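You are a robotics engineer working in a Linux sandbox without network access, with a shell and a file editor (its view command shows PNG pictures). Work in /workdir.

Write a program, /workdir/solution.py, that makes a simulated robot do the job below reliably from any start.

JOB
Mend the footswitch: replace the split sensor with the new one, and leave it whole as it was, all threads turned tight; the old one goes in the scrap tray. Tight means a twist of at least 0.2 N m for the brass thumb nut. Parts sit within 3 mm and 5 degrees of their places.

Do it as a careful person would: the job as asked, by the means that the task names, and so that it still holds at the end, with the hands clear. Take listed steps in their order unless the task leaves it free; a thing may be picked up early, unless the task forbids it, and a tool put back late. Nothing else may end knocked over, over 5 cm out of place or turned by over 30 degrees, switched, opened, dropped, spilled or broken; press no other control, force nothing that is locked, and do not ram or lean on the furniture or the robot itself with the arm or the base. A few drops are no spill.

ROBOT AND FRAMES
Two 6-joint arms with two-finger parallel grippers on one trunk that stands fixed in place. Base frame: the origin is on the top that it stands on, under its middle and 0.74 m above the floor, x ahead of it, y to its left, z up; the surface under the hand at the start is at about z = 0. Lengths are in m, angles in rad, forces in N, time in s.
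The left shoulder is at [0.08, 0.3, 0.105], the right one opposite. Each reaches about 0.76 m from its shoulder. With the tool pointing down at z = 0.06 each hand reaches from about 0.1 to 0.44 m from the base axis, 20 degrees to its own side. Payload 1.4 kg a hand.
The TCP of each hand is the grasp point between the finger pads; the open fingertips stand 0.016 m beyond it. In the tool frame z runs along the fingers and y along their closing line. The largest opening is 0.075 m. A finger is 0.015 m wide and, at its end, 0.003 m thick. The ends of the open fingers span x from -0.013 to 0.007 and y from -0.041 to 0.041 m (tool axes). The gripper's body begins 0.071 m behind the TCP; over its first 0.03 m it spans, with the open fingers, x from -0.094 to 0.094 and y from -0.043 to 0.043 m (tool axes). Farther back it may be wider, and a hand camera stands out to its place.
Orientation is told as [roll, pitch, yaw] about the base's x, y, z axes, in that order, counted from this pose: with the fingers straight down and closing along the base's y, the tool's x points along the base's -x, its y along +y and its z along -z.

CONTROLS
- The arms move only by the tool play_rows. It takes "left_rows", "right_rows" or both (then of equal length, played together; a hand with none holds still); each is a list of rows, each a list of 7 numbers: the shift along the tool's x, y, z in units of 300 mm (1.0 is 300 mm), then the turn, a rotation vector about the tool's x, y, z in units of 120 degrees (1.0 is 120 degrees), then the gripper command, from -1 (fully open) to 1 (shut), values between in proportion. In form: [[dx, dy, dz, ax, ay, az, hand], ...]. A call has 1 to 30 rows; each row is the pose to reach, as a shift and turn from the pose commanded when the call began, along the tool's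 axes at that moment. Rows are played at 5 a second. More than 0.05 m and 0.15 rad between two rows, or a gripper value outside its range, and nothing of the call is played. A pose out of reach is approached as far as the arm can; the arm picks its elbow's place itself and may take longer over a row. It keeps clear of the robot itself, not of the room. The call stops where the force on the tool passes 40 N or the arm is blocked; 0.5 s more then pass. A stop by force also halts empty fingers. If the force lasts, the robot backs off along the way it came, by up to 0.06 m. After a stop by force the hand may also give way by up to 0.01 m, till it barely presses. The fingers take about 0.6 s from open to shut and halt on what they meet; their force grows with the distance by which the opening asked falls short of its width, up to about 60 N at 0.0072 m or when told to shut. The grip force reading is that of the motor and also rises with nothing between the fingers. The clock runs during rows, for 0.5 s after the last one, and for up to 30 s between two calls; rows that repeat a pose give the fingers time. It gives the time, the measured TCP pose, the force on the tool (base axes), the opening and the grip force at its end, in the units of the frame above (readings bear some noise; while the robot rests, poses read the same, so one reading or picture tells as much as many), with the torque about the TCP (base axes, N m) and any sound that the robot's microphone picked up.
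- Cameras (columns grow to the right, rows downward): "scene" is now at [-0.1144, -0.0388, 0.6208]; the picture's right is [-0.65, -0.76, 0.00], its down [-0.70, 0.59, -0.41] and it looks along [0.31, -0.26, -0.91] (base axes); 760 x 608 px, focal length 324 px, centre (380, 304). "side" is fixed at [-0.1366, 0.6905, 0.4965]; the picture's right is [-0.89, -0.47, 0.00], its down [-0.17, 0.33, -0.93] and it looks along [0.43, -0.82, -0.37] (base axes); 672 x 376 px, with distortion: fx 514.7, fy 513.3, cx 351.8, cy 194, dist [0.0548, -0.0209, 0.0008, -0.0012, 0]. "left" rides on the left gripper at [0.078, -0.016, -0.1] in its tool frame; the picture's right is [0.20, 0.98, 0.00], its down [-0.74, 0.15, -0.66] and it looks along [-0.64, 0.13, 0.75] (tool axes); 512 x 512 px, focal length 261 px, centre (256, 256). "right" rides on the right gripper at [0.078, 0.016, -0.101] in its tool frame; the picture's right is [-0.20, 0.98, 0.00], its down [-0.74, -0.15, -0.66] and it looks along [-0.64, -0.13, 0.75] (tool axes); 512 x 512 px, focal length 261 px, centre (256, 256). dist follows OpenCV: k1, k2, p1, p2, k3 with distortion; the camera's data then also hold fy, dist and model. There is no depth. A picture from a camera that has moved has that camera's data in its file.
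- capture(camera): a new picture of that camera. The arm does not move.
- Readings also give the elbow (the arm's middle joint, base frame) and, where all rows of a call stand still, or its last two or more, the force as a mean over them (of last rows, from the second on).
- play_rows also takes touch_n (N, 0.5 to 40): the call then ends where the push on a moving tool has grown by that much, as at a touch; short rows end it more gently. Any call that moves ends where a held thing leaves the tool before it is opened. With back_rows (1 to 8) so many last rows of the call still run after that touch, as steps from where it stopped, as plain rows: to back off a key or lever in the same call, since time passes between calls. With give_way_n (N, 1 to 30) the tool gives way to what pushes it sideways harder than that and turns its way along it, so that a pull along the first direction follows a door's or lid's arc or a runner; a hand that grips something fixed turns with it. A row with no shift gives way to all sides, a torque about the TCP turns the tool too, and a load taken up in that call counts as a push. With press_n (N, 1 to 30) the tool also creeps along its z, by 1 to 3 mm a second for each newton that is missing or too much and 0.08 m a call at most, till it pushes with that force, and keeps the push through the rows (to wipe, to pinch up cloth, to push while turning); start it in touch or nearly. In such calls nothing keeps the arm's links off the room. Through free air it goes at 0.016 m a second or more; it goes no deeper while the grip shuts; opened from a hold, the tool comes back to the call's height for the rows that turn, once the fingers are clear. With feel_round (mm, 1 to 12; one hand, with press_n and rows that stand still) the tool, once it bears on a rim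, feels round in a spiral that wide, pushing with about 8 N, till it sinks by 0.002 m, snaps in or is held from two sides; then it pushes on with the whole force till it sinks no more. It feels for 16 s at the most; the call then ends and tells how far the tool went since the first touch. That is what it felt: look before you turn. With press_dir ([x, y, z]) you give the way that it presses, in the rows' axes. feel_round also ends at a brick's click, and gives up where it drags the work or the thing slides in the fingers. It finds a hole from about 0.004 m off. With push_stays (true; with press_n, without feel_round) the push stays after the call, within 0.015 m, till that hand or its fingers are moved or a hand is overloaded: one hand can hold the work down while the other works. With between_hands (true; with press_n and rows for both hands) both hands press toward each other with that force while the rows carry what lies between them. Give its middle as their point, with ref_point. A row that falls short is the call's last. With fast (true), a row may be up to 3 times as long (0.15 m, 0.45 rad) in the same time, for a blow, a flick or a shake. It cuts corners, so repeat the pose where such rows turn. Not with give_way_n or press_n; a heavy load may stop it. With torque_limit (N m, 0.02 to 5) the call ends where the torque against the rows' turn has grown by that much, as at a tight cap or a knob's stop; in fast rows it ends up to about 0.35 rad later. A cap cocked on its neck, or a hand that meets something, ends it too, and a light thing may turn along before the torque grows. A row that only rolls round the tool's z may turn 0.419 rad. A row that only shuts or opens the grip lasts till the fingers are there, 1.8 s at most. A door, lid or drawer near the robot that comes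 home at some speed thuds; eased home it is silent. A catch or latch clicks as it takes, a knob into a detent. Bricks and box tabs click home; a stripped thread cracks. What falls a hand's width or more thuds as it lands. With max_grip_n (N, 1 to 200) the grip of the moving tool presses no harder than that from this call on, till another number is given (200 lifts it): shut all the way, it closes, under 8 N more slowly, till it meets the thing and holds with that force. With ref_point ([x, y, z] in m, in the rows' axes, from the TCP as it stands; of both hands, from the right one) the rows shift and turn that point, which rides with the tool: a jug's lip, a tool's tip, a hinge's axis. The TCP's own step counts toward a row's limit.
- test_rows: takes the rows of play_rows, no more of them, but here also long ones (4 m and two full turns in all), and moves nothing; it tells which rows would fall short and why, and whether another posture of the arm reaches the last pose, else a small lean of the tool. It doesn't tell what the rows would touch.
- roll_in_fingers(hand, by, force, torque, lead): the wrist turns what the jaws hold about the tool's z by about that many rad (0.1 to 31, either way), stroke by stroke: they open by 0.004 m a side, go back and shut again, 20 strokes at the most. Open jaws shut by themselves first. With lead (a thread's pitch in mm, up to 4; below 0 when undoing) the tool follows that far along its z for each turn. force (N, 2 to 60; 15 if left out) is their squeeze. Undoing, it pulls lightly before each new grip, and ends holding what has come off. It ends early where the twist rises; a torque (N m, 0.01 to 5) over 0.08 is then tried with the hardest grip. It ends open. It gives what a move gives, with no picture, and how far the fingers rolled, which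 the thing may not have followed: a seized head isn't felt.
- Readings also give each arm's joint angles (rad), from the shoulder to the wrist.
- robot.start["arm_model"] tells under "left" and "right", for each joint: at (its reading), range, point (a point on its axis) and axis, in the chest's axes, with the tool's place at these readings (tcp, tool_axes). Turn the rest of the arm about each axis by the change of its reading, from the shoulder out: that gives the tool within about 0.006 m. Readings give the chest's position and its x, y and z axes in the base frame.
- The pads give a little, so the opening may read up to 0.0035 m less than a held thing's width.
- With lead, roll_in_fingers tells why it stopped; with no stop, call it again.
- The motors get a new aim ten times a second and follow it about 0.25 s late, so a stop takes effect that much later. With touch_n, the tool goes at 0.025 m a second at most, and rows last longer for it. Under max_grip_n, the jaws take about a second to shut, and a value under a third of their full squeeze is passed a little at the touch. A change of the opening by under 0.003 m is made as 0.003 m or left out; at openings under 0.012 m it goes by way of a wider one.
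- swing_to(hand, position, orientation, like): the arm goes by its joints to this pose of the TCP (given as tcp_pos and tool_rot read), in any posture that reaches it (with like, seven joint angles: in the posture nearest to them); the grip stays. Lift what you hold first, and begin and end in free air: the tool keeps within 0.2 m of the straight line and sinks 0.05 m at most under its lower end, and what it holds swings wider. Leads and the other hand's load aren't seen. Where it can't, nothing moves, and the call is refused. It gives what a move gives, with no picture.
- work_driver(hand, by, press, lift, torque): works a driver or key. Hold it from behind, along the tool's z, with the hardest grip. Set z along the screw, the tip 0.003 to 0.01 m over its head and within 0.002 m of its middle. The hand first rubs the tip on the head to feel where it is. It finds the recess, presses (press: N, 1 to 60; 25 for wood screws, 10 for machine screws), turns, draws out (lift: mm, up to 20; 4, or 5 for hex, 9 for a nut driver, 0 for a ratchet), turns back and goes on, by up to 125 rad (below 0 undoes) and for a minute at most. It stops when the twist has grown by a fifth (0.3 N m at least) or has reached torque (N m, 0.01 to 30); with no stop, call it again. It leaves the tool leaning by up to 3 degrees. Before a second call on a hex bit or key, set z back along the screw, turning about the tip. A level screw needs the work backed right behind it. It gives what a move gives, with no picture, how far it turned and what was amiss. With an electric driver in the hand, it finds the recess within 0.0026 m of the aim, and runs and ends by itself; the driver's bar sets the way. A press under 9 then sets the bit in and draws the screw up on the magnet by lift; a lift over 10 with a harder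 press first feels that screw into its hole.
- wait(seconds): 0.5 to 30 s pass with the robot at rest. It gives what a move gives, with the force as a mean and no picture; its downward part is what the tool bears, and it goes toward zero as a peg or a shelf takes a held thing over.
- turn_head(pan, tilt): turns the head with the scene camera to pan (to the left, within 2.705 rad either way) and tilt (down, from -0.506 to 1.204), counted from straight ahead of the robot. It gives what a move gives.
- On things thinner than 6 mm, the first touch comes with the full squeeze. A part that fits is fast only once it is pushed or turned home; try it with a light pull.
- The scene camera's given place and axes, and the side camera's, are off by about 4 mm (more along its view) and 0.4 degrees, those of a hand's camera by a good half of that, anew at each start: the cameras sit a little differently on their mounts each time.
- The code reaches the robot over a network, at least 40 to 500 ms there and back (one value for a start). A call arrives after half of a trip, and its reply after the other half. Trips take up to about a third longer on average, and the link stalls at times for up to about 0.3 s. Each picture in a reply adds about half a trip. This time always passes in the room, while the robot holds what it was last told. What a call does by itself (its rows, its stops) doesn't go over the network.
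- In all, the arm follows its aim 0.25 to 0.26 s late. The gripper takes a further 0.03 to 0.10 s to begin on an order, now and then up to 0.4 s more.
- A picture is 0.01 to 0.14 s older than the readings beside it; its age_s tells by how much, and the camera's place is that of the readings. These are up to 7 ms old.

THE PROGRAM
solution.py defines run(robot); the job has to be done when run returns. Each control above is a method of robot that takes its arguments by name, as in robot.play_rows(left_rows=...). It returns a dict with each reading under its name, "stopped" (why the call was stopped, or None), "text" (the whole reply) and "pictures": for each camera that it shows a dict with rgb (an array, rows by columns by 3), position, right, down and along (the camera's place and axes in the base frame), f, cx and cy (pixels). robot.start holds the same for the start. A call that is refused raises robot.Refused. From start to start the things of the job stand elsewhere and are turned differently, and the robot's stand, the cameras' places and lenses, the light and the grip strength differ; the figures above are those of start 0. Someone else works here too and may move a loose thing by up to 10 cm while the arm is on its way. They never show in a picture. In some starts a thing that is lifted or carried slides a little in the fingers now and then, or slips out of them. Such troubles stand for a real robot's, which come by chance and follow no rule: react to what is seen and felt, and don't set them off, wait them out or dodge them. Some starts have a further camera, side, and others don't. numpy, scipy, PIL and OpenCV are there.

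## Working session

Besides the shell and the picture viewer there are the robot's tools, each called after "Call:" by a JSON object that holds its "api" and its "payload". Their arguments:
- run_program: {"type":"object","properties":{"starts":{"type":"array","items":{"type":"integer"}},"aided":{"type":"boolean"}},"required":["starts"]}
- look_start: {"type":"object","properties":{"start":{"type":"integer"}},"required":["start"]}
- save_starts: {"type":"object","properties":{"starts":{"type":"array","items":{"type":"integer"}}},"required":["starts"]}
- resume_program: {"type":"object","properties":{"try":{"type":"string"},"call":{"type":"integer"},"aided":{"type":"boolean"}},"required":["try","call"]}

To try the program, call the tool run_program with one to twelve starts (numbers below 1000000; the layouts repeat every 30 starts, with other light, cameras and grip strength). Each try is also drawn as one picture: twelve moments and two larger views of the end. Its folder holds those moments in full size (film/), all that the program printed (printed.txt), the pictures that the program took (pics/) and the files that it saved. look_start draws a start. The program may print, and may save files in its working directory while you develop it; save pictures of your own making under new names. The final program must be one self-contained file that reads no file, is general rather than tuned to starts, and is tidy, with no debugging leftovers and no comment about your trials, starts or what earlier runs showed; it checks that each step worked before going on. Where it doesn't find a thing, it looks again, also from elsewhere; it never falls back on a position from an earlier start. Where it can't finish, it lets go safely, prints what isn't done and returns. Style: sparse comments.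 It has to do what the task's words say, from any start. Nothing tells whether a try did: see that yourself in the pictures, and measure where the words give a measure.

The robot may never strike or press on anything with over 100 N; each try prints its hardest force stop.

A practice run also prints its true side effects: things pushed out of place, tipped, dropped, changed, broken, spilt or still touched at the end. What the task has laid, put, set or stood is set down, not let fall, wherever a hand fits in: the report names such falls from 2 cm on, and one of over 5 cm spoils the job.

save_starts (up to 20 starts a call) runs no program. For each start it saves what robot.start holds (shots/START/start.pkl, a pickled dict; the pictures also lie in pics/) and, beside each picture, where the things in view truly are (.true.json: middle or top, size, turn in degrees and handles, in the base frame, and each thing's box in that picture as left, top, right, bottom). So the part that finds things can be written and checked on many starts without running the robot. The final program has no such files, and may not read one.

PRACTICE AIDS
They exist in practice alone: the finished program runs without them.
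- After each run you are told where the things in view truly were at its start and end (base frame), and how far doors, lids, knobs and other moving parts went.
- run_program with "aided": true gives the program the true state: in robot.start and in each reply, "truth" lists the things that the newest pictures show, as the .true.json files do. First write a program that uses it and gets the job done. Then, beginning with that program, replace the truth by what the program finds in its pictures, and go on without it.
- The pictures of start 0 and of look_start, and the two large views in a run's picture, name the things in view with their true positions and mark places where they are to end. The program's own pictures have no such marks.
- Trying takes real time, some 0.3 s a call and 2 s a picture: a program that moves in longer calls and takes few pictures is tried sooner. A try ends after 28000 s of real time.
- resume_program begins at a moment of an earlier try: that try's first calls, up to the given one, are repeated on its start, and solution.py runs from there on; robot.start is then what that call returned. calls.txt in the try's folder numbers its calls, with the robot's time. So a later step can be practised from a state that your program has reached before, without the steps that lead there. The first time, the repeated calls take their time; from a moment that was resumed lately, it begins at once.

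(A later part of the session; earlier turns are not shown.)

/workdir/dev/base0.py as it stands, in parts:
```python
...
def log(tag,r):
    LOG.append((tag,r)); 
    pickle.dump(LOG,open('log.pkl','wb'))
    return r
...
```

View /workdir/pics/a.png

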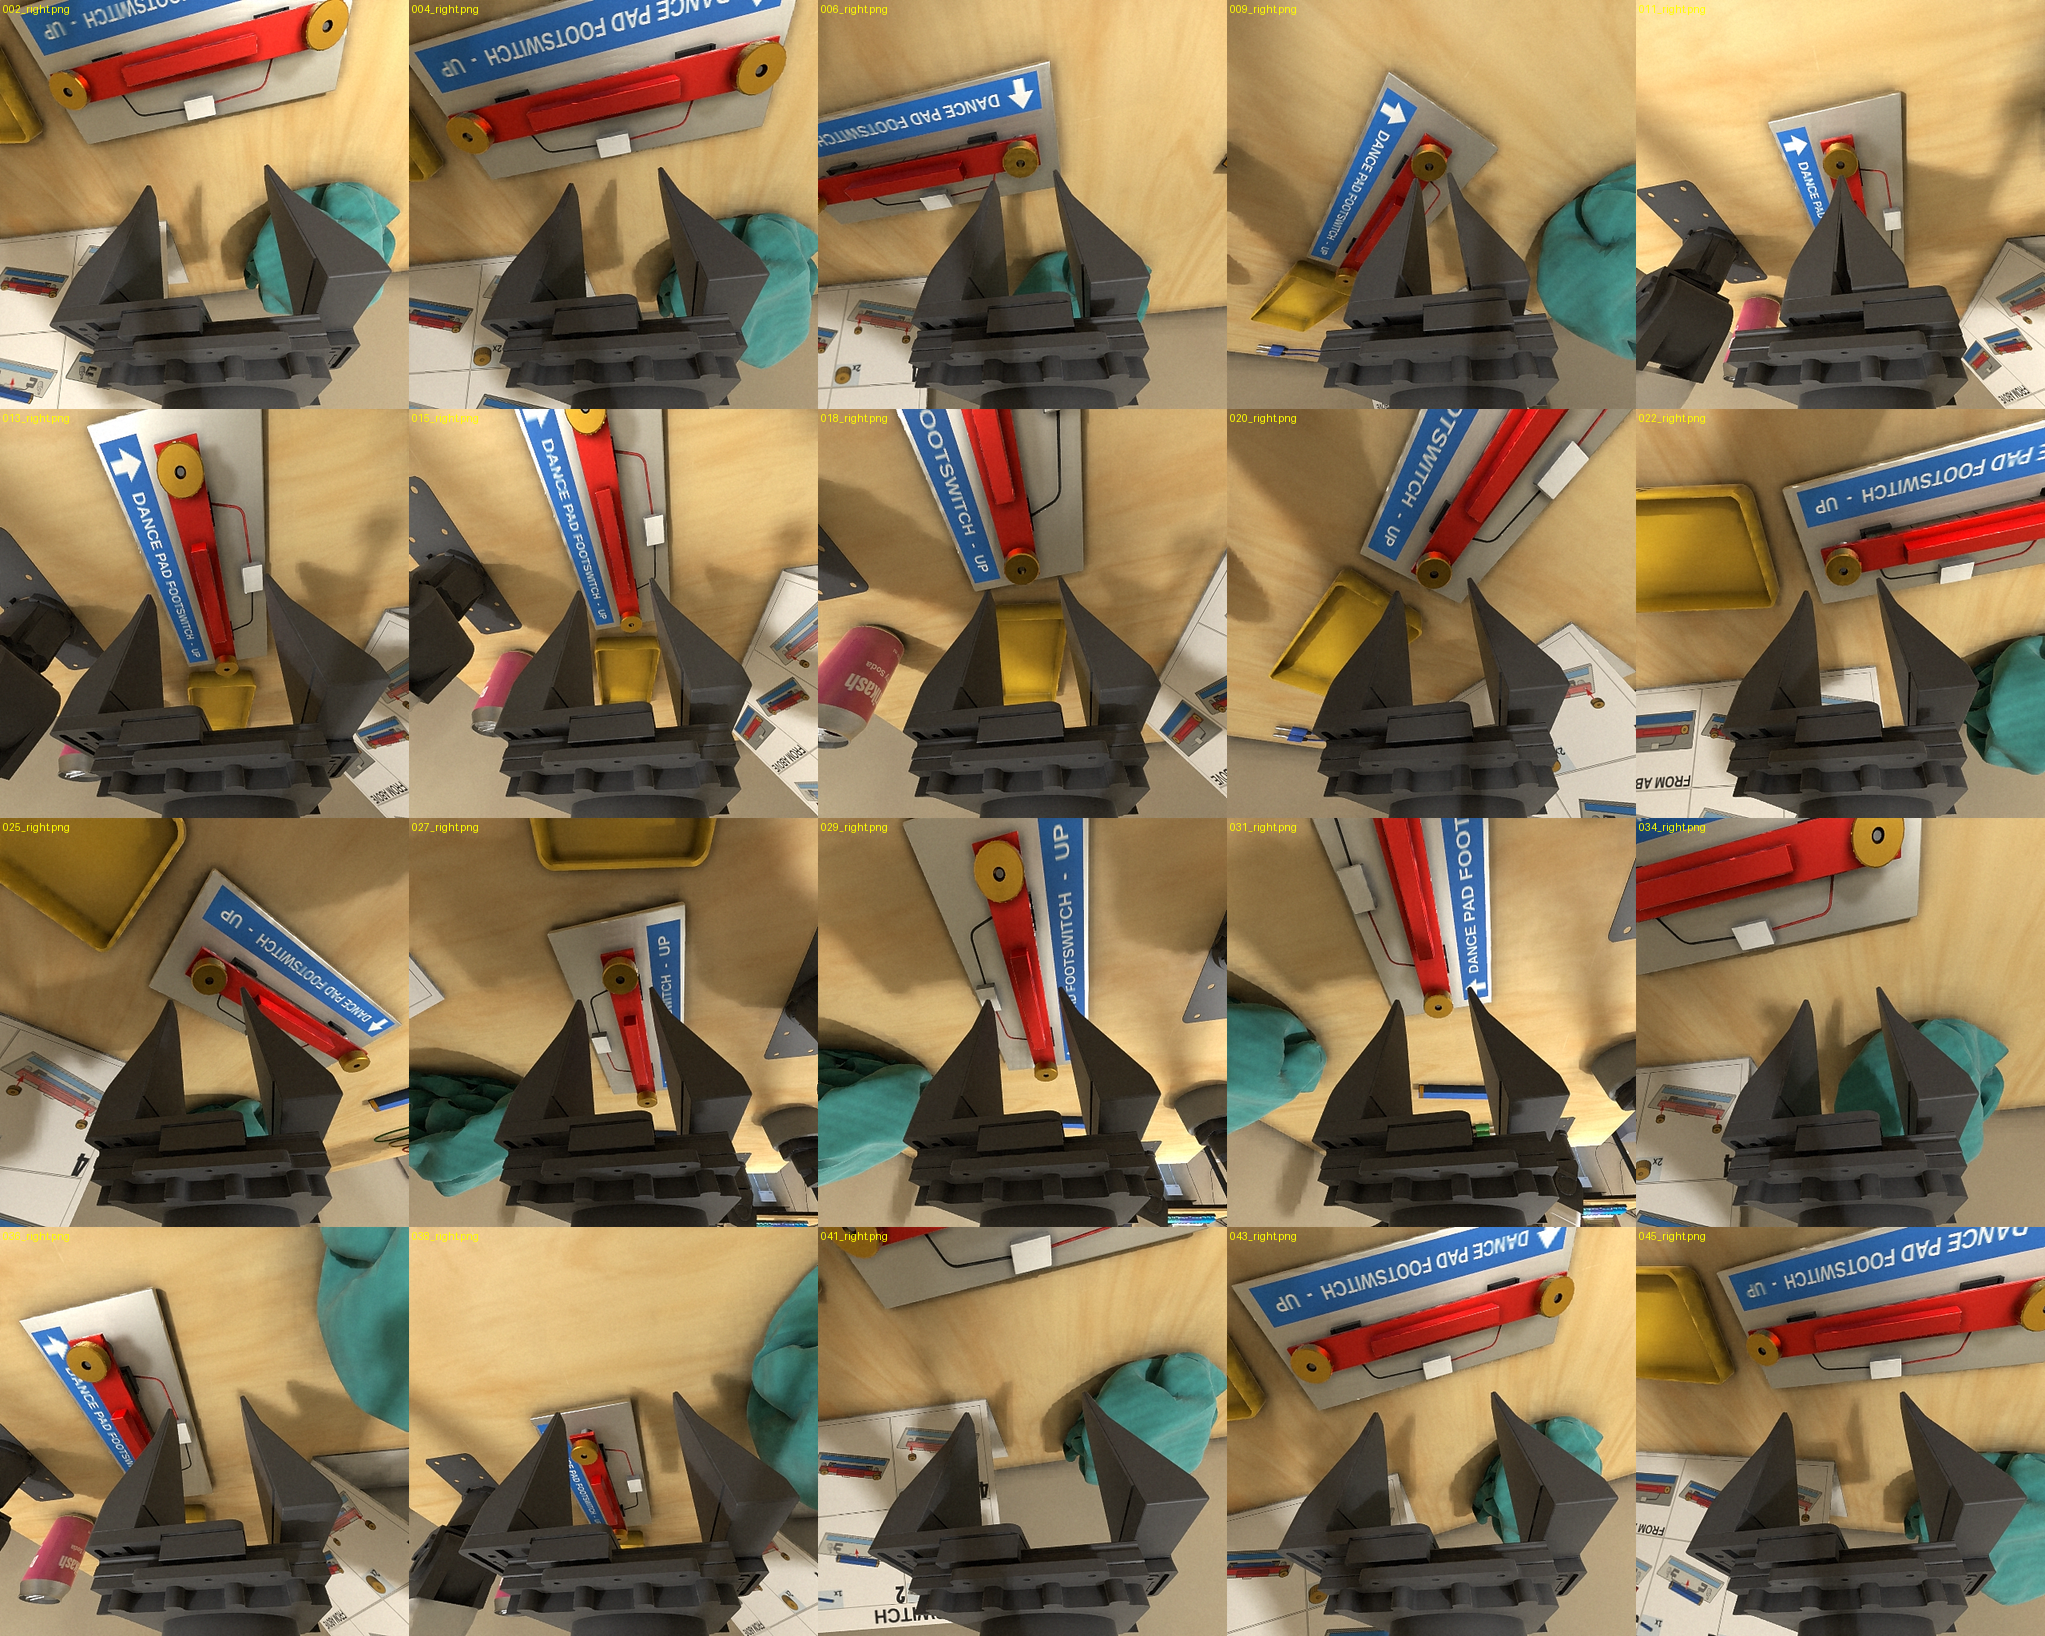

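```bash
cd /workdir; cat > dev/t1.py <<'E'
import numpy as np, cv2, pickle, json, glob
from scipy.spatial.transform import Rotation as Rot
from scipy.ndimage import map_coordinates, gaussian_filter1d
np.set_printoptions(precision=4,suppress=True,linewidth=160)
def pose(R=np.eye(3),p=(0,0,0)):
    T=np.eye(4); T[:3,:3]=R; T[:3,3]=p; return T
def twist(x): return pose(Rot.from_rotvec(x[3:]).as_matrix(),x[:3])
def untwist(T): return np.r_[T[:3,3],Rot.from_matrix(T[:3,:3]).as_rotvec()]
inv=np.linalg.inv
def camT(c): return pose(Rot.from_matrix(np.array([c['right'],c['down'],c['along']]).T).as_matrix(),c['position'])
def apply(T,P): return P@T[:3,:3].T+T[:3,3]
def proj(C,P):
    v=apply(inv(C),P); return v[:,:2]/np.maximum(v[:,2:],1e-3)*261.1+255.5
def outline(pts,z,step=0.003,closed=True,margin=0.001):
    pts=np.array(pts,float); P=[];N=[]
    for a,b in zip(pts,np.roll(pts,-1,0)) if closed else zip(pts,pts[1:]):
        L=np.linalg.norm(b-a); d=(b-a)/L
        for s in np.linspace(margin,L-margin,max(2,int(L/step))):
            P.append([*(a+d*s),z]); N.append([*d,0])
    return np.array(P),np.array(N)
def rect(x0,x1,y0,y1): return [(x0,y0),(x1,y0),(x1,y1),(x0,y1)]
def chans(rgb):
    f=rgb.astype(np.float32); r,g,b=f[...,0],f[...,1],f[...,2]; s=r+g+b+20
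    blue=((b-r)/s>0.12).astype(np.uint8)
    filled=cv2.morphologyEx(blue,cv2.MORPH_CLOSE,np.ones((15,15),np.uint8))
    dark=(f.max(2)<95)&((f.max(2)-f.min(2))<30)
    dark=cv2.dilate(cv2.morphologyEx(dark.astype(np.uint8),cv2.MORPH_OPEN,np.ones((5,5),np.uint8)),np.ones((5,5),np.uint8))
    return dict(fill=cv2.GaussianBlur(filled*100.,(0,0),1),blue=b-r,grey=300*(b-r)/s,red=r-g,lum=s/3,dark=dark)
def measure(C,P,D,img,reach,dark,thr,line=False):
    u=proj(C,P); t=proj(C,P+D*1e-4)-u; t/=np.linalg.norm(t,axis=1,keepdims=True)+1e-12
    n=np.c_[-t[:,1],t[:,0]]
    s=np.arange(-reach-2,reach+2.01,.5)
    prof=0
    for k in(-1,0,1):
        q=u[:,None]+s[None,:,None]*n[:,None]+k*t[:,None]
        prof=prof+map_coordinates(img,[q[...,1],q[...,0]],order=1,mode='nearest')/3
    g=(gaussian_filter1d(prof,2,axis=1,order=2)*-4 if line else -gaussian_filter1d(prof,1.4,axis=1,order=1)*2)
    i=np.argmax(g[:,4:-4]*(1-.3*(s[4:-4]/reach)**2),1)+4; k=np.arange(len(P))
    a,b,c=g[k,i-1],g[k,i],g[k,i+1]
    off=s[i]+.5*np.clip(.5*(a-c)/np.minimum(a-2*b+c,-1e-6),-1,1)
    e=u+off[:,None]*n
    ok=(b>thr)&(b>=a)&(b>=c)&(e>3).all(1)&(e<508).all(1)&(u>0).all(1)&(u<511).all(1)
    ei=np.clip(e.round().astype(int),0,511)
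    if dark is not None: ok&=dark[ei[:,1],ei[:,0]]==0
    return e,n,ok
def solve(C,C0,obs,sig,prior):
    P=np.concatenate([o[0] for o in obs]);e=np.concatenate([o[1] for o in obs]);n=np.concatenate([o[2] for o in obs])
    f=lambda C:((proj(C,P)-e)*n).sum(1)
    for it in range(5):
        r=f(C); J=np.array([(f(C@twist(d*1e-5))-r)/1e-5 for d in np.eye(6)]).T
        w=1/(1+(r/sig)**2)**2/sig**2 if it else 1/(1+(r/sig/3)**2)/sig**2
        H=J.T@(J*w[:,None])+np.diag(1/prior**2)
        C=C@twist(-np.linalg.solve(H,J.T@(w*r)+untwist(inv(C0)@C)/prior**2))
    return C,f(C)
ZP=.010
LAB=outline(rect(-.0514,-.0252,-.1205,.1205),ZP)
PL=outline(rect(-.0545,.0545,-.1295,.1295),ZP)
BAR=outline(rect(-.013,.013,-.112,.112),.031)
def track(rgb,C0):
    ch=chans(rgb); C=C0; prior=np.array([.01]*3+[.05]*3)
    for reach in(40,30,20,12,8,5,3,2,2):
        obs=[]
        sets=[(LAB,'fill',10)] if reach>5 else [(LAB,'blue',8)]
        if reach<=12: sets+=[(PL,'grey',4)]
        if 3<reach<=30: sets+=[(BAR,'red',10)]
        for (P,D),c,thr in sets:
            e,n,ok=measure(C,P,D,ch[c],reach,ch['dark'],thr); obs.append((P[ok],e[ok],n[ok]))
        C,r=solve(C,C0,obs,max(.5,reach/4),prior)
    return C,r
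def views(run,hand,m):
    L=pickle.load(open(f'runs/{run}/log.pkl','rb')); o=[]
    for t,r in L[1:]:
        if hand in r.get('pictures',{}):
            c=r['pictures'][hand]; o.append((t,c['rgb'],pose(p=-np.array(m))@camT(c)))
    return L,o
def draw(rgb,C,sets):
    im=cv2.resize(rgb[...,::-1],None,fx=2,fy=2,interpolation=cv2.INTER_CUBIC)
    for P,_ in sets:
        for u in proj(C,P):
            if (abs(u)<2000).all(): cv2.circle(im,tuple(((u+.5)*2*8-4).astype(int)),8,(0,255,0),-1,cv2.LINE_AA,3)
    return im
if __name__=='__main__':
    out={}
    for run,h,m in[('006_start0','right',(.257,-.29,0)),('006_start15','left',(.207,.06,0))]:
        L,V=views(run,h,m); E=np.eye(4); out[run]=[]
        for i,(t,rgb,C0) in enumerate(V):
            C1=C0.copy(); 
            if i: C1[:3,:3]=Rot.from_rotvec(d[3:]).as_matrix()@C0[:3,:3]; C1[:3,3]+=d[:3]
            C,r=track(rgb,C1)
            dd=np.r_[C[:3,3]-C0[:3,3],Rot.from_matrix(C[:3,:3]@C0[:3,:3].T).as_rotvec()]
            if (abs(r)<1).sum()>100 or i==0: d=dd
            print(i,t[0],(dd*1000).round(1),len(r),(abs(r)<1).sum(),np.median(abs(r)).round(2))
            out[run].append((t,rgb,C0,C,(abs(r)<1).sum()))
    pickle.dump(out,open('dev/v1.pkl','wb'))
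E
python3 dev/t1.py
```

```text
0 view [ -2.2  -4.3  -2.6  22.8 -12.1  -1.8] 189 189 0.08
1 view [ -3.1  -3.8  -2.5  21.3 -15.1  -3. ] 264 249 0.16
2 view [ -4.6  -2.6  -4.6  18.1 -22.4  -2.8] 294 283 0.18
3 view [ -4.2  -2.    0.8  25.1 -11.6   3.2] 283 278 0.13
4 view [-1.1 -1.   0.2 19.8 -3.2 -3.1] 188 187 0.09
5 view [-0.5 -0.4  0.2 17.  -4.8  0.5] 289 281 0.12
6 view [ 1.8  0.9 -0.5 13.4  1.4  1.2] 266 259 0.11
7 view [ -2.7  -1.8  -0.5  14.3 -19.5   0.3] 189 189 0.15
8 view [ -4.1  -4.2  -0.9  23.3 -23.6  -2.8] 158 142 0.14
9 view [ -3.2  -4.6  -2.2  24.6 -18.9  -1.4] 234 202 0.08
10 view [ -1.2  -0.1  -1.7   2.4 -11.7  -7.1] 309 265 0.17
11 view [ -2.3   0.9  -4.5  11.4 -33.6   0.1] 207 188 0.12
12 view [ -1.5  -1.8  -4.2  18.2 -20.1  -1.7] 229 221 0.13
13 view [ -1.6  -0.1  -4.7  15.6 -12.9  -1.9] 188 168 0.08
14 view [ -3.9  -3.   -2.7  20.6 -17.4   3.4] 117 117 0.07
15 view [-1.4 -0.6 -7.7 19.5 17.   3.5] 195 185 0.1
16 view [-3.8 -2.  -0.2 18.8 -9.5 -1.9] 226 224 0.07
17 view [ -3.3  -1.8  -0.1  17.1 -11.6   7.2] 97 96 0.07
18 view [ -3.6  -3.   -3.7  16.5 -24.9   2.4] 303 287 0.18
19 view [-1.  -3.4 -0.4 26.8 -3.6 -3.7] 251 233 0.09
20 view [ -2.7  -3.4  -1.2  24.5 -12.4   2.6] 262 246 0.07
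21 stepview [ -2.7  -3.2  -1.3  24.6 -11.9   2.4] 255 242 0.08
22 stepview [ -2.7  -3.6  -1.6  24.9 -13.6   2.2] 276 244 0.09
23 stepview [ -2.9  -3.9  -1.3  24.4 -12.9  -0.1] 280 263 0.09
24 stepview [ -4.4  -5.6  -3.2  25.3 -25.3  -0.8] 293 271 0.23
25 stepview [ -4.6  -5.7  -3.3  25.5 -24.7  -0.5] 306 283 0.22
26 stepview [ -4.3  -5.2  -3.1  26.6 -24.9   2.6] 300 282 0.21
27 stepview [ -4.4  -4.3  -3.3  24.4 -25.3   3.5] 301 279 0.22
28 stepview [ -3.2  -3.6  -1.3  25.  -15.1   3. ] 272 242 0.11
29 stepview [ -2.8  -3.7  -1.5  24.3 -14.3   3.4] 271 245 0.09
30 stepview [ -2.5  -3.   -1.1  24.1 -12.5   3. ] 278 249 0.08
31 stepview [ -3.   -4.3  -1.7  24.2 -15.6  -1.4] 294 261 0.1
0 view [ -7.4  -2.9  -3.6   6.9 -14.1  15.7] 218 197 0.14
1 view [ -7.2  -1.   -3.5   1.6 -16.4  16.2] 241 212 0.16
2 view [ -8.4  -2.9  -1.8   2.4 -11.7  12.4] 225 193 0.09
3 view [ -8.5   1.2  -3.    4.3 -24.2  17.7] 257 239 0.13
4 view [-1.2  2.2 -0.8  4.  -5.9 18.8] 224 223 0.09
5 view [ -4.2   4.1  -2.2   4.1 -22.7  18.2] 272 267 0.15
6 view [ 2.7 -4.5 -1.1  3.2 10.5 18. ] 189 176 0.09
7 view [-1.   2.8 -2.2 10.3 -4.3 16.1] 157 152 0.16
8 view [-7.6  1.6 -2.3  6.4 -9.5 12.8] 189 168 0.12
9 view [-10.2  -1.   -2.8   1.2 -17.    7.7] 259 207 0.12
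10 view [ -9.7  -1.1  -3.1   2.6 -19.1  13.9] 238 195 0.11
11 view [ -7.2  -2.   -1.   -9.4 -12.9  10.2] 301 258 0.15
12 view [-6.  -3.3 -2.1 -3.2 -9.9 11.3] 319 294 0.29
13 view [ -8.5  -2.6  -4.7  -0.7 -31.   11.8] 223 189 0.12
14 view [ -9.   -2.3  -3.2   5.  -21.5  11.9] 84 83 0.07
15 view [ 1.5  2.5 -6.3 11.4 15.1 16.5] 254 250 0.08
16 view [ -4.6   3.5  -2.3  -2.1 -22.3  16.6] 126 119 0.17
17 view [-6.2  8.  -0.3 18.5  0.2 24.9] 81 78 0.09
18 view [ -7.8  -0.1  -4.4  -9.9 -27.5  14. ] 294 254 0.24
19 view [-10.1   0.2  -3.6  -0.5 -21.2   9.6] 320 282 0.22
20 view [ -7.8  -5.2  -4.2  15.6 -20.7  21.8] 286 257 0.26
21 stepview [ -9.9  -3.5  -3.9   7.6 -22.1  14.1] 294 261 0.31
22 stepview [ -8.5  -2.6  -4.    6.9 -21.4  17.9] 321 264 0.28
23 stepview [ -9.6  -4.8  -3.8  11.8 -19.4  15.2] 293 255 0.31
24 stepview [ -8.4  -2.5  -3.5   4.9 -15.   10.1] 301 279 0.38
25 stepview [ -9.1  -6.2  -4.2  16.9 -19.1  17.4] 298 247 0.25
26 stepview [-10.   -2.2  -3.8   3.4 -23.   12.2] 295 249 0.22
27 stepview [ -9.2  -3.5  -3.9   9.4 -23.8  17.9] 256 220 0.25
28 stepview [ -7.7  -1.5  -3.5   3.1 -16.1  14.6] 300 255 0.35
29 stepview [ -7.9  -3.5  -3.7   9.1 -19.9  19. ] 325 267 0.32
30 stepview [ -7.7  -5.2  -4.1  15.1 -18.5  21.3] 316 264 0.39
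31 stepview [ -8.1  -4.5  -3.9  11.1 -16.4  17. ] 250 212 0.29
```

```bash
cd /workdir; cat > dev/ba.py <<'E'
import sys; sys.path.insert(0,'dev')
from t1 import *
from scipy.optimize import least_squares
from scipy.sparse import lil_matrix
out=pickle.load(open('dev/v1.pkl','rb'))
V=[v for k in out for v in out[k][:21] if v[4]>110]
q0=dict(zp=.009,xo=-.0514,xi=-.0252,y0=-.1205,y1=.1205,px0=-.0545,px1=.0545,py=.1295,pz=.009,wx0=.032,wx1=.05,wy=.0138,wz=.019,nr=.013,bx=.013,by=.112,bz=.032,hr=.003,dil=0)
names=list(q0)
def circle(cx,cy,z,r,n=32):
    a=np.arange(n)*2*np.pi/n
    return np.c_[cx+r*np.cos(a),cy+r*np.sin(a),np.full(n,z)],np.c_[-np.sin(a),np.cos(a),0*a]
def fixed(pts,z,ns):
    pts=np.array(pts,float);P=[];D=[]
    for a,b,n in zip(pts,np.roll(pts,-1,0),ns):
        s=(np.arange(n)+.5)/n; P.append(np.c_[a+s[:,None]*(b-a),np.full(n,z)]); D.append(np.tile(np.r_[(b-a)/np.linalg.norm(b-a),0],(n,1)))
    return np.concatenate(P),np.concatenate(D)
def cat(*a): return np.concatenate([x[0] for x in a]),np.concatenate([x[1] for x in a])
def model(q):
    return [('lab',fixed(rect(q['xo'],q['xi'],q['y0'],q['y1']),q['zp'],[10,80,10,80]),'blue',8),
     ('pl',fixed(rect(q['px0'],q['px1'],-q['py'],q['py']),q['pz'],[36,80,36,80]),'grey',4),
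     ('w',fixed(rect(q['wx0'],q['wx1'],-q['wy'],q['wy']),q['wz'],[8,10,8,10]),'lum',6),
     ('nut',cat(circle(0,.097,.046,q['nr']),circle(0,-.097,.046,q['nr'])),'brass',6),
     ('hole',cat(circle(0,.097,.046,q['hr'],12),circle(0,-.097,.046,q['hr'],12)),'hole',6),
     ('bar',fixed(rect(-q['bx'],q['bx'],-q['by'],q['by']),q['bz'],[8,50,8,50]),'red',10)]
CH=[]
for v in V:
    ch=chans(v[1]); f=v[1].astype(np.float32); ch['brass']=f[...,1]-f[...,2]; ch['hole']=-f[...,0]; CH.append(ch)
Cs=[v[3] for v in V]; q=dict(q0)
for reach in(5,3,2,2):
    M=model(q); obs=[]
    for C,ch in zip(Cs,CH):
        o=[]
        for nm,(P,D),c,thr in M:
            e,n,ok=measure(C,P,D,ch[c],reach,ch['dark'] if nm!='hole' else None,thr)
            out_n=np.c_[D[:,1],-D[:,0],0*D[:,0]]; facing=((C[:3,3]-P)*out_n).sum(1)>0
            if nm in('bar','nut','pl'): ok&=~facing
            if nm=='hole': ok&=~facing
            o.append((e,n,ok))
        obs.append([np.concatenate(x) for x in zip(*o)])
    lab=np.concatenate([[i]*len(m[1][0]) for i,m in enumerate(M)])
    def res(x):
        qq=dict(zip(names,x)); P=np.concatenate([m[1][0] for m in model(qq)]); r=[]
        for i,(C,(e,n,ok)) in enumerate(zip(Cs,obs)):
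            r.append(((proj(C@twist(x[len(names)+6*i:][:6]),P[ok])-e[ok])*n[ok]).sum(1)+qq['dil']*1000*(lab[ok]==0))
        return np.concatenate(r+[(x[:len(names)]-np.array(list(q0.values())))*30])
    S=lil_matrix((sum(o[2].sum() for o in obs)+len(names),len(names)+6*len(Cs))); S[:,:len(names)]=1; k=0
    for i,o in enumerate(obs): S[k:k+o[2].sum(),len(names)+6*i:len(names)+6*i+6]=1; k+=o[2].sum()
    x=np.r_[[q[n] for n in names],np.zeros(6*len(Cs))]
    from scipy.optimize._numdiff import approx_derivative, group_columns
    grp=group_columns(S)
    for it in range(8):
        r=res(x); J=approx_derivative(res,x,method='2-point',abs_step=1e-6,sparsity=(S,grp)).tocsr()
        w=1/(1+(r/(reach/5))**2); w[-len(names):]=1
        x-=np.linalg.solve((J.T@J.multiply(w[:,None])).toarray(),J.T@(w*r))
    q=dict(zip(names,x)); Cs=[C@twist(x[len(names)+6*i:][:6]) for i,C in enumerate(Cs)]
    L=np.concatenate([lab[o[2]] for o in obs]); r=r[:len(L)]
    print({k:round(float(v)*1000,2) for k,v in q.items()}); print([(M[i][0],int((L==i).sum()),np.median(abs(r[L==i])).round(2).item()) for i in range(len(M))])
for v,C in zip(V,Cs):
    C0=v[2]; print((np.r_[C[:3,3]-C0[:3,3],Rot.from_matrix(C[:3,:3]@C0[:3,:3].T).as_rotvec()]*1000).round(1))
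pickle.dump((V,Cs,q),open('dev/ba.pkl','wb'))
E
time python3 dev/ba.py
```

```text
{'zp': 12.05, 'xo': -50.88, 'xi': -25.21, 'y0': -119.74, 'y1': 119.72, 'px0': -54.63, 'px1': 55.02, 'py': 130.1, 'pz': 9.79, 'wx0': 32.19, 'wx1': 49.87, 'wy': 13.86, 'wz': 19.78, 'nr': 13.25, 'bx': 12.84, 'by': 111.88, 'bz': 32.46, 'hr': 3.33, 'dil': 0.06}
[('lab', 4694, 0.09), ('pl', 3897, 0.29), ('w', 658, 0.11), ('nut', 569, 0.27), ('hole', 337, 0.27), ('bar', 906, 0.18)]
{'zp': 11.56, 'xo': -50.82, 'xi': -25.0, 'y0': -119.92, 'y1': 119.86, 'px0': -54.64, 'px1': 55.04, 'py': 129.89, 'pz': 10.26, 'wx0': 32.21, 'wx1': 49.86, 'wy': 13.86, 'wz': 20.12, 'nr': 13.25, 'bx': 12.9, 'by': 111.89, 'bz': 32.18, 'hr': 3.36, 'dil': -0.05}
[('lab', 4759, 0.07), ('pl', 3732, 0.18), ('w', 669, 0.1), ('nut', 578, 0.27), ('hole', 336, 0.23), ('bar', 888, 0.11)]
{'zp': 11.47, 'xo': -50.86, 'xi': -25.01, 'y0': -119.96, 'y1': 119.89, 'px0': -54.68, 'px1': 55.03, 'py': 129.92, 'pz': 10.22, 'wx0': 32.19, 'wx1': 49.84, 'wy': 13.86, 'wz': 20.09, 'nr': 13.21, 'bx': 12.92, 'by': 111.92, 'bz': 32.0, 'hr': 3.34, 'dil': -0.06}
[('lab', 4709, 0.06), ('pl', 3579, 0.15), ('w', 666, 0.1), ('nut', 528, 0.22), ('hole', 326, 0.18), ('bar', 895, 0.1)]
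{'zp': 11.49, 'xo': -50.86, 'xi': -25.01, 'y0': -119.95, 'y1': 119.89, 'px0': -54.68, 'px1': 55.02, 'py': 129.92, 'pz': 10.23, 'wx0': 32.19, 'wx1': 49.84, 'wy': 13.86, 'wz': 20.09, 'nr': 13.22, 'bx': 12.92, 'by': 111.92, 'bz': 32.0, 'hr': 3.35, 'dil': -0.06}
[('lab', 4692, 0.06), ('pl', 3581, 0.15), ('w', 663, 0.1), ('nut', 523, 0.21), ('hole', 318, 0.18), ('bar', 886, 0.09)]
[ -2.9  -3.9  -1.7  21.7 -15.9  -2.1]
[ -3.1  -4.2  -1.9  22.6 -16.8  -1.9]
[ -3.2  -3.5  -1.8  22.8 -13.6  -1.2]
[ -4.6  -1.6   0.6  22.4 -15.    4.1]
[ -4.   -1.1   1.9  22.  -19.7  -1.7]
[ -4.4  -0.6   2.1  18.6 -26.3   1. ]
[ -4.8  -0.5   1.7  17.1 -28.5   2.1]
[ -4.7  -0.9   0.9  11.6 -30.9   2. ]
[ -4.5  -4.1  -0.8  21.3 -27.8  -2.6]
[ -3.4  -4.6  -3.5  21.  -25.4  -2.3]
[ -2.4  -3.   -4.   14.2 -24.1  -4.7]
[ -0.7  -1.7  -2.8  12.7 -25.1   0.2]
[ -1.1  -1.6  -2.8  16.  -18.4  -2.2]
[-0.9 -1.4 -3.3 18.6 -9.6 -2.3]
[ -3.2  -2.8  -1.3  20.3 -14.3   3.1]
[ -4.2  -0.8   2.9  21.5 -20.    2. ]
[ -3.5  -1.2   3.   22.9 -13.5  -3.2]
[ -2.9  -3.3  -2.8  17.2 -23.2   3.4]
[ -2.8  -4.7  -1.4  27.9 -15.6  -2.5]
[ -3.2  -3.7  -2.2  21.7 -19.6   2.3]
[ -7.8  -3.1  -2.6   7.5 -16.7  16.8]
[ -7.   -2.2  -2.7   6.2 -16.4  17.5]
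[ -8.1  -3.1  -2.8   6.5 -15.9  13.3]
[ -9.5   2.7  -5.2  -1.4 -36.2  16.7]
[ -3.3   4.   -0.3   5.7 -18.2  19.9]
[ -4.2   4.4  -1.2   4.  -23.8  18.5]
[ -3.4  -7.4  -1.4   3.9 -17.4  18.3]
[ -3.5   5.   -2.4  -0.3 -18.8  18.3]
[ -8.9   1.3  -4.2   4.  -22.4  12.7]
[-10.2  -3.5  -5.6  11.1 -25.5  10.3]
[ -9.2  -3.1  -4.8  10.2 -23.3  16.1]
[ -7.6  -5.9  -3.6   3.9 -20.1  12.2]
[ -6.4  -5.5  -2.7   4.9 -15.4  13.7]
[ -5.4  -5.   -1.5   3.  -13.4  13.2]
[ -4.4   4.2   0.3   8.  -23.7  18.4]
[ -6.1   4.   -0.6  -0.4 -33.7  15. ]
[ -7.4  -3.1  -4.    0.1 -27.6  17.2]
[ -8.7  -2.6  -2.5   9.6 -15.8  13. ]
[ -6.7  -2.9  -3.2   8.4 -16.   18.9]
real	0m11.659s
user	0m10.881s
sys	0m0.895s
```

```bash
cd /workdir; cat > dev/t2.py <<'E'
import sys; sys.path.insert(0,'dev')
from t1 import *
def circle(cx,cy,z,r,n=32):
    a=np.arange(n)*2*np.pi/n
    return np.c_[cx+r*np.cos(a),cy+r*np.sin(a),np.full(n,z)],np.c_[-np.sin(a),np.cos(a),0*a]
LAB=outline(rect(-.0509,-.025,-.1199,.1199),.0115)
PL=outline(rect(-.0549,.0549,-.1299,.1299),.0102)
W=outline(rect(.0322,.0498,-.01386,.01386),.0201,step=.002)
BAR=outline(rect(-.0129,.0129,-.1119,.1119),.032)
def track(rgb,C0,Cp):
    ch=chans(rgb); C=C0; prior=np.array([.01]*3+[.05]*3)
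    for reach in(8,5,3,2,2,2):
        obs=[]
        for (P,D),c,thr,sil in [(LAB,'blue',8,0),(PL,'grey',4,1),(W,'lum',6,0),(BAR,'red',10,1)]:
            e,n,ok=measure(C,P,D,ch[c],reach,ch['dark'],thr)
            if sil: ok&=((C[:3,3]-P)*np.c_[D[:,1],-D[:,0],0*D[:,0]]).sum(1)<0
            obs.append((P[ok],e[ok],n[ok]))
        C,r=solve(C,Cp,obs,max(.4,reach/4),prior)
    return C,r
class Chain:
    def __init__(s,m,chest):
        k=[i for i,a in enumerate(m['axis']) if any(a)]
        s.at=np.array(m['at'])[k]; s.pt=np.array(m['point'])[k]+chest; s.ax=np.array(m['axis'])[k]; s.ax/=np.linalg.norm(s.ax,axis=1,keepdims=True)
        s.rng=np.array(m['range'])[k]; s.T0=pose(Rot.from_matrix(np.array(m['tool_axes']).T).as_matrix(),np.array(m['tcp'])+chest)
    def fk(s,q):
        T=np.eye(4)
        for a,p,d in zip(s.ax,s.pt,q-s.at):
            R=Rot.from_rotvec(a*d).as_matrix(); T=T@pose(R,p-R@p)
        return T@s.T0
    def ik(s,T,q):
        for i in range(30):
            A=s.fk(q); J=np.array([untwist(inv(A)@s.fk(q+d*1e-5))/1e-5 for d in np.eye(6)]).T
            d=np.linalg.solve(J,untwist(inv(A)@T)); q=q+d/max(1,abs(d).max()/.5)
            if abs(d).max()<1e-6: break
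        return q
R0=np.diag([-1.,1.,-1.])
def toolT(r,h): return pose(Rot.from_euler('xyz',r[h+'_tool_rot']).as_matrix()@R0,r[h+'_tcp_pos'])
if __name__=='__main__':
    out=pickle.load(open('dev/v1.pkl','rb')); res={}
    for run,h,m in[('006_start0','right',(.257,-.29,0)),('006_start15','left',(.207,.06,0))]:
        st=pickle.load(open(f'runs/{run}/log.pkl','rb'))[0][1]
        ch=Chain(st['arm_model'][h],np.array([0,0,.105])); X=inv(toolT(st,h))@camT(st['pictures'][h]); print(X)
        q=ch.at.copy(); res[run]=(st,h,m,X,[])
        for t,rgb,C0,C,n in out[run]:
            C,r=track(rgb,C,C0)
            Tr=pose(p=m)@C0@inv(X); Tt=pose(p=m)@C@inv(X)
            q=ch.ik(Tr,q); qt=ch.ik(Tt,q); qc=ch.ik(pose(t[2],t[1]),q)
            print(q.round(2),'true-read',((qt-q)*1000).round(1),'cmd-read',((qc-q)*1000).round(0),((Tt-Tr)[:3,3]*1000).round(1),(abs(r)<.5).sum(),np.median(abs(r)).round(2))
            res[run][4].append((q,Tr,Tt,(abs(r)<.5).sum()))
    pickle.dump(res,open('dev/v2.pkl','wb'))
E
python3 dev/t2.py
```

```text
[[-0.2034 -0.7384 -0.643   0.0781]
 [ 0.9791 -0.1533 -0.1337  0.0167]
 [ 0.0001 -0.6567  0.7541 -0.1003]
 [ 0.      0.      0.      1.    ]]
[0.03 0.11 1.68 1.35 1.57 0.03] true-read [-17.4 -19.2  23.  -19.3 -20.3 -14.9] cmd-read [ 2. -4.  6. -7.  1.  5.] [-1.2 -1.8 -1. ] 292 0.1
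[0.04 0.05 1.91 1.18 1.57 0.03] true-read [-19.9 -18.3  21.2 -17.8 -21.2 -17.2] cmd-read [-0. -4.  8. -7. -1.  3.] [-1.3 -2.  -1.1] 345 0.07
[ 0.42 -0.01  1.99  1.17  1.57  0.41] true-read [-14.1 -20.3  21.9 -16.3 -18.3 -13. ] cmd-read [  0. -12.  15.  -9.   5.   5.] [-1.4 -1.3 -0.7] 268 0.08
[ 0.32 -0.1   2.08  1.16  1.57  1.11] true-read [-12.2 -15.   13.7  -8.8 -26.5 -16.3] cmd-read [ -3. -10.   9.   1.   1.   6.] [-1.9  0.8  0.8] 270 0.1
[ 0.31 -0.24  2.19  1.19  1.57  1.88] true-read [ -1.8 -24.9  23.2 -18.5 -13.3   0.9] cmd-read [-1. -1.  7. -2. -3.  0.] [-1.8  1.3 -0.3] 192 0.1
[-0.01 -0.29  2.22  1.2   1.57  1.56] true-read [-10.2 -27.9  22.2 -16.9 -19.5 -10.9] cmd-read [ -8.   7.   5.  -4.  -2. -10.] [-1.5  1.3  0.2] 416 0.11
[-0.16 -0.29  2.05  1.38  1.58  1.41] true-read [-14.9 -25.9  21.7 -17.  -22.5 -16.8] cmd-read [ -7.  12.  -7.  -3.  -4. -10.] [-1.4  1.  -0.1] 411 0.09
[-0.59 -0.13  2.09  1.17  1.58  0.99] true-read [-21.8 -17.6  19.9 -17.6 -27.1 -23.3] cmd-read [-1.  6.  6. -6. -7. -6.] [-1.3  0.  -0.5] 227 0.08
[-0.48 -0.05  2.04  1.16  1.57  0.33] true-read [-29.1 -12.3  15.1 -14.  -28.9 -25.3] cmd-read [ 0.  6. -7. -1. -2. -7.] [-1.7 -1.9 -0.9] 239 0.08
[-0.35 -0.04  2.02  1.16  1.57 -0.34] true-read [-30.5  -9.9  13.2 -15.9 -29.5 -28.3] cmd-read [ 5. -6.  7. -3. -1. -4.] [-0.7 -2.8 -1.8] 242 0.08
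[-0.24 -0.12  2.1   1.17  1.57 -1.03] true-read [-22.  -11.3  12.4 -17.8 -19.7 -17.2] cmd-read [  4. -10.  11.  -1.  -0.  -6.] [ 0.4 -2.  -1.7] 249 0.11
[-0.21 -0.26  2.2   1.19  1.57 -1.78] true-read [-13.5  -7.3   8.3 -17.9 -16.9 -13.7] cmd-read [-2. -2.  7.  4.  1. -9.] [ 2.1 -0.4 -1.2] 268 0.09
[ 0.12 -0.28  2.22  1.2   1.57 -1.46] true-read [-11.8  -9.4   8.5 -14.2 -13.4  -9. ] cmd-read [ 5.  2.  1. -1.  4.  7.] [ 1.2  0.  -1.1] 308 0.11
[ 0.52 -0.17  2.08  1.23  1.56 -1.05] true-read [ -8.7 -11.8  13.3 -16.5 -12.4  -6.5] cmd-read [ 5.  5. -7.  4.  9.  6.] [ 0.3  0.3 -1.7] 237 0.12
[0.22 0.22 1.72 1.2  1.57 0.22] true-read [-10.9 -23.   28.1 -22.9 -19.5 -14.5] cmd-read [-8.  6. -6. -1. -1. -1.] [-1.7 -0.8 -0.6] 229 0.07
[0.1  0.04 1.93 1.18 1.57 1.66] true-read [-17.3  36.7 -32.6  16.  -29.6 -12.3] cmd-read [-4. -7.  2.  1.  1.  5.] [ 4.9  0.5 -0.2] 124 0.08
[0.49 0.02 1.94 1.18 1.57 2.05] true-read [ -4.9 -26.3  24.5 -21.3 -18.    1.7] cmd-read [ 92.  31. -31.   3.   5.  98.] [-1.7  0.8  1.8] 172 0.12
[-0.05 -0.05  1.83  1.08  1.55 -0.05] true-read [-16.9 -17.4  19.  -13.8 -25.1 -18.2] cmd-read [ 85. -38.  11.   7.  28.  87.] [-1.6 -1.3 -0.3] 144 0.07
[-0.17  0.01  1.88  1.28  1.38 -0.17] true-read [-16.2 -15.3  17.9 -16.4 -19.6 -19.6] cmd-read [ 81. -40.  51. -14.  -5.  85.] [-0.4 -1.2 -1. ] 388 0.1
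[0.07 0.   1.9  1.26 1.76 0.06] true-read [-24.1 -18.9  18.  -17.5 -26.3 -21.2] cmd-read [ 96. -21.  19.  21.   4. 110.] [-1.2 -2.1 -1.2] 323 0.08
[-0.05 -0.03  2.02  1.16  1.57 -0.06] true-read [-20.1 -19.2  19.6 -16.8 -23.3 -22.2] cmd-read [ 90. -37.  31.   2.  -2.  96.] [-1.2 -1.4 -1. ] 319 0.07
[-0.05 -0.02  2.01  1.16  1.57 -0.06] true-read [-18.5 -19.3  19.9 -16.8 -23.  -20.5] cmd-read [ 90. -23.  16.   1.  -2.  97.] [-1.2 -1.  -1. ] 331 0.07
[-0.05 -0.04  2.03  1.16  1.57 -0.06] true-read [-20.  -21.5  22.  -19.7 -22.6 -21.5] cmd-read [ 91. -40.  33.   3.  -2.  99.] [-1.1 -1.4 -1.3] 338 0.1
[-0.05 -0.04  2.02  1.16  1.57 -0.06] true-read [-23.9 -22.3  22.1 -18.5 -23.2 -23.2] cmd-read [ 95. -28.  24.   3.  -2. 105.] [-1.5 -2.2 -1.1] 336 0.08
[-0.04 -0.04  2.03  1.15  1.57 -0.05] true-read [-24.3 -20.9  20.5 -18.1 -22.4 -22.5] cmd-read [ 95. -26.  22.   4.  -2. 103.] [-1.1 -2.4 -1. ] 327 0.08
[-0.03 -0.04  2.02  1.16  1.57 -0.04] true-read [-24.1 -22.5  22.4 -19.  -22.  -22.3] cmd-read [ 97. -26.  22.   3.  -1. 105.] [-1.4 -2.4 -1.1] 351 0.08
[-0.04 -0.04  2.03  1.15  1.57 -0.04] true-read [-19.7 -22.1  20.9 -18.3 -22.1 -20.5] cmd-read [ 94. -27.  21.   4.  -1. 100.] [-1.1 -1.4 -0.8] 343 0.08
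[-0.04 -0.04  2.03  1.15  1.57 -0.05] true-read [-17.9 -21.1  20.9 -18.5 -22.3 -20.5] cmd-read [ 91. -27.  23.   4.  -2.  97.] [-1.1 -1.  -1. ] 325 0.08
[-0.05 -0.04  2.03  1.15  1.57 -0.06] true-read [-19.8 -21.3  20.4 -17.  -23.3 -22.2] cmd-read [ 90. -29.  23.   5.  -2.  96.] [-1.3 -1.3 -0.8] 320 0.07
[-0.06 -0.04  2.03  1.16  1.57 -0.06] true-read [-21.  -19.9  19.8 -17.7 -23.8 -23.9] cmd-read [ 90. -28.  23.   4.  -2.  97.] [-1.  -1.5 -1. ] 312 0.08
[-0.06 -0.04  2.03  1.15  1.57 -0.07] true-read [-19.1 -19.7  19.3 -16.9 -23.4 -21.6] cmd-read [ 88. -28.  23.   4.  -2.  95.] [-1.  -1.1 -0.9] 318 0.08
[-0.06 -0.04  2.02  1.16  1.57 -0.07] true-read [-24.7 -21.1  21.1 -18.9 -22.9 -22.7] cmd-read [ 98. -28.  24.   2.  -2. 106.] [-1.2 -2.4 -1.1] 320 0.07
[[ 0.2035 -0.7381 -0.6432  0.0778]
 [ 0.9791  0.1541  0.1329 -0.0164]
 [ 0.001  -0.6568  0.7541 -0.1013]
 [ 0.      0.      0.      1.    ]]
[0.76 0.28 1.48 1.38 1.56 0.75] true-read [ 25.2 -14.   21.6  -8.3  20.   43.1] cmd-read [ 3.  9. -7.  1. 11.  9.] [-6.1 -2.3 -1.5] 231 0.14
[0.8  0.25 1.7  1.2  1.57 0.8 ] true-read [ 17.3 -16.2  24.  -10.3  12.4  35.4] cmd-read [ 3. -6. -1.  3.  4.  0.] [-5.3 -0.6 -1.4] 243 0.13
[ 0.65 -0.1   2.08  1.16  1.57  0.65] true-read [ 26.5 -23.3  23.1  -5.4  10.6  39.4] cmd-read [ -3. -11.  14.  -2.   0.  -6.] [-6.5 -1.3 -1.1] 211 0.07
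[ 0.77 -0.08  2.06  1.16  1.57 -0.02] true-read [ 12.8 -43.1  43.9 -22.2  19.5  29.5] cmd-read [ 7.  2. -5. -2.  1.  1.] [-4.9  3.9 -2.2] 170 0.05
[ 0.9  -0.11  2.09  1.16  1.57 -0.67] true-read [-17.1  -2.    3.4   6.5   6.1   2.4] cmd-read [ 6. -7.  4.  1. -1.  1.] [1.5 5.1 0.1] 201 0.08
[ 1.04  0.09  1.89  1.16  1.57 -0.53] true-read [ -1.6 -17.6  24.3 -10.9  17.5  17.1] cmd-read [ 7.  6. -5. -0.  1.  9.] [ 0.1  5.1 -1. ] 278 0.1
[ 1.09  0.17  1.62  1.35  1.57 -0.49] true-read [-8.5  4.5  0.1  0.3  2.6  9.8] cmd-read [ 7.  9. -9.  3.  0. 10.] [ 2.   1.5 -1.1] 206 0.08
[ 1.19  0.53  1.3   1.31  1.57 -0.38] true-read [ -6.5 -20.8  39.2 -20.8   5.3  12. ] cmd-read [ 8.  8. -5. -1.  1. 12.] [ 0.8  5.3 -1.9] 131 0.12
[1.12 0.55 1.28 1.31 1.57 0.32] true-read [ 15.2 -22.9  44.2 -22.9  16.   27.3] cmd-read [-2. -3.  7. -0.  2.  5.] [-5.7  2.6 -2.5] 176 0.09
[1.06 0.47 1.41 1.27 1.57 1.05] true-read [ 29.6 -12.3  26.5 -15.7  24.6  39.9] cmd-read [ -5. -16.  11.  -8.  -1.   4.] [-7.8 -1.5 -3.1] 237 0.1
[1.06 0.47 1.41 1.27 1.57 0.97] true-read [ 26.2 -13.4  27.1 -14.5  24.   42.3] cmd-read [-0.  1. -9.  1. -1. -5.] [-7.  -0.8 -2.7] 205 0.1
[1.04 0.36 1.57 1.23 1.57 1.7 ] true-read [ 26.7  -2.9   8.5 -12.3  11.7  38.6] cmd-read [  0. -18.  15. -10.  -0.   7.] [-6.  -4.9 -1.6] 219 0.11
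[0.93 0.14 1.83 1.17 1.57 1.6 ] true-read [20.6 -3.8  7.8 -6.4  0.9 33.4] cmd-read [ -2. -15.  17.  -8.  -1.  -3.] [-4.9 -3.6 -0.9] 335 0.14
[ 0.7  -0.12  2.04  1.21  1.57  1.37] true-read [28.1 -9.   7.9 -3.4  5.6 41.7] cmd-read [ -4. -12.   0.  16.  -2.  -5.] [-4.4 -4.  -0.3] 254 0.13
[0.59 0.21 1.73 1.2  1.57 0.59] true-read [ 21.3 -28.5  34.2 -15.7  16.4  34.1] cmd-read [-4.  1. -2. -1. -1. -7.] [-6.6 -1.1 -0.7] 115 0.1
[ 0.77  0.2   1.75  1.19  1.57 -0.79] true-read [  4.3 -18.8  16.3  -6.3  30.6  18.4] cmd-read [  7. -10.   5.   1.   1.  -1.] [0.  4.5 2.3] 223 0.08
[ 0.46 -0.22  2.16  1.2   1.57 -1.11] true-read [ -4.1 -39.1  29.2 -19.2  15.2  11.5] cmd-read [  6. -13.   6.   8.  -3.   5.] [-1.6  4.2  0.2] 126 0.13
[0.83 0.14 1.6  1.19 1.78 0.8 ] true-read [-18.6 -59.4  67.2  -4.6   4.7  -0. ] cmd-read [ 3.  7. -8.  3.  6.  2.] [-6.3 16.5 -0.3] 96 0.09
[0.91 0.32 1.53 1.45 1.7  0.92] true-read [ 20.5 -20.1  29.4 -18.6  11.8  40.3] cmd-read [  5.  10. -12.   4.  -3.   2.] [-5.1 -1.5 -1.8] 259 0.15
[0.78 0.06 1.85 1.1  1.43 0.79] true-read [ 27.3 -23.6  26.7 -11.4  22.   38. ] cmd-read [-5. -6.  1.  1. -4. -5.] [-7.  -0.6 -1.3] 266 0.11
[0.87 0.16 1.82 1.16 1.56 0.87] true-read [ 20.9 -16.8  23.5 -10.8  15.5  39.3] cmd-read [  5.  10. -13.   8.   7.   6.] [-5.3 -0.5 -1.6] 249 0.1
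[0.86 0.17 1.8  1.16 1.56 0.86] true-read [ 28.5 -16.   21.9  -9.4  17.2  42.5] cmd-read [ -4.  12. -16.  10.   7.  -5.] [-6.9 -1.8 -1.5] 262 0.11
[0.88 0.16 1.81 1.17 1.56 0.88] true-read [ 22.6 -16.   22.9 -10.   15.9  41. ] cmd-read [ 4. -6.  2.  3.  7.  6.] [-5.7 -0.7 -1.7] 257 0.11
[0.87 0.16 1.81 1.17 1.57 0.87] true-read [ 27.9 -15.9  22.2  -9.5  14.9  41.6] cmd-read [-4. -2. -3.  4.  3. -4.] [-7.1 -1.7 -1.5] 234 0.09
[0.87 0.16 1.81 1.17 1.57 0.87] true-read [ 27.7 -15.5  20.9  -8.4  15.6  41.1] cmd-read [-5. -7.  2.  4.  3. -6.] [-6.9 -1.6 -1.3] 256 0.1
[0.87 0.16 1.82 1.17 1.57 0.87] true-read [ 28.6 -14.6  20.6  -8.6  16.3  42.5] cmd-read [-7. -6.  0.  2.  3. -8.] [-6.8 -1.8 -1.6] 255 0.1
[0.87 0.16 1.82 1.17 1.57 0.87] true-read [ 27.4 -19.   25.1 -11.8  15.6  40.8] cmd-read [-2. -0. -6.  3.  3. -3.] [-6.9 -1.3 -1.5] 249 0.09
[0.87 0.16 1.82 1.17 1.57 0.87] true-read [ 23.9 -17.4  23.1  -9.6  16.   41.1] cmd-read [ -2.   4. -12.   4.   3.  -1.] [-6.  -0.8 -1.4] 247 0.09
[0.87 0.16 1.82 1.17 1.57 0.87] true-read [ 24.7 -14.2  19.7  -7.1  17.1  43.2] cmd-read [  1.  11. -17.   5.   3.   2.] [-5.9 -1.1 -1.4] 253 0.11
[0.88 0.16 1.81 1.17 1.57 0.87] true-read [ 22.  -13.8  19.5  -8.1  15.7  40.6] cmd-read [  2.  11. -16.   5.   3.   3.] [-5.3 -1.  -1.4] 255 0.11
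[0.88 0.17 1.81 1.17 1.57 0.88] true-read [ 22.9 -20.6  26.3 -12.8  16.5  40.9] cmd-read [  1.  12. -16.   6.   3.   3.] [-5.8 -0.5 -1.3] 250 0.1
[0.88 0.17 1.81 1.17 1.57 0.88] true-read [ 25.2 -14.   20.1  -8.4  14.5  40.3] cmd-read [-4.  1. -3.  4.  3. -5.] [-6.3 -1.5 -1.5] 239 0.1
```

```bash
cd /workdir; python3 - <<'E'
import cv2,numpy as np
d='runs/006_start0/pics/'
ims=[cv2.imread(d+f)[190:390,130:400] for f in('002_right.png','009_right.png','011_right.png')]+[cv2.imread('runs/006_start15/pics/002_left.png')[190:390,110:380]]
ims=[cv2.resize((255*(i/255.)**.6).astype(np.uint8),None,fx=3.5,fy=3.5,interpolation=cv2.INTER_CUBIC) for i in ims]
cv2.imwrite('pics/a.png',np.vstack([np.hstack(ims[:2]),np.hstack(ims[2:])]))
E
```

```text
(no output)
```

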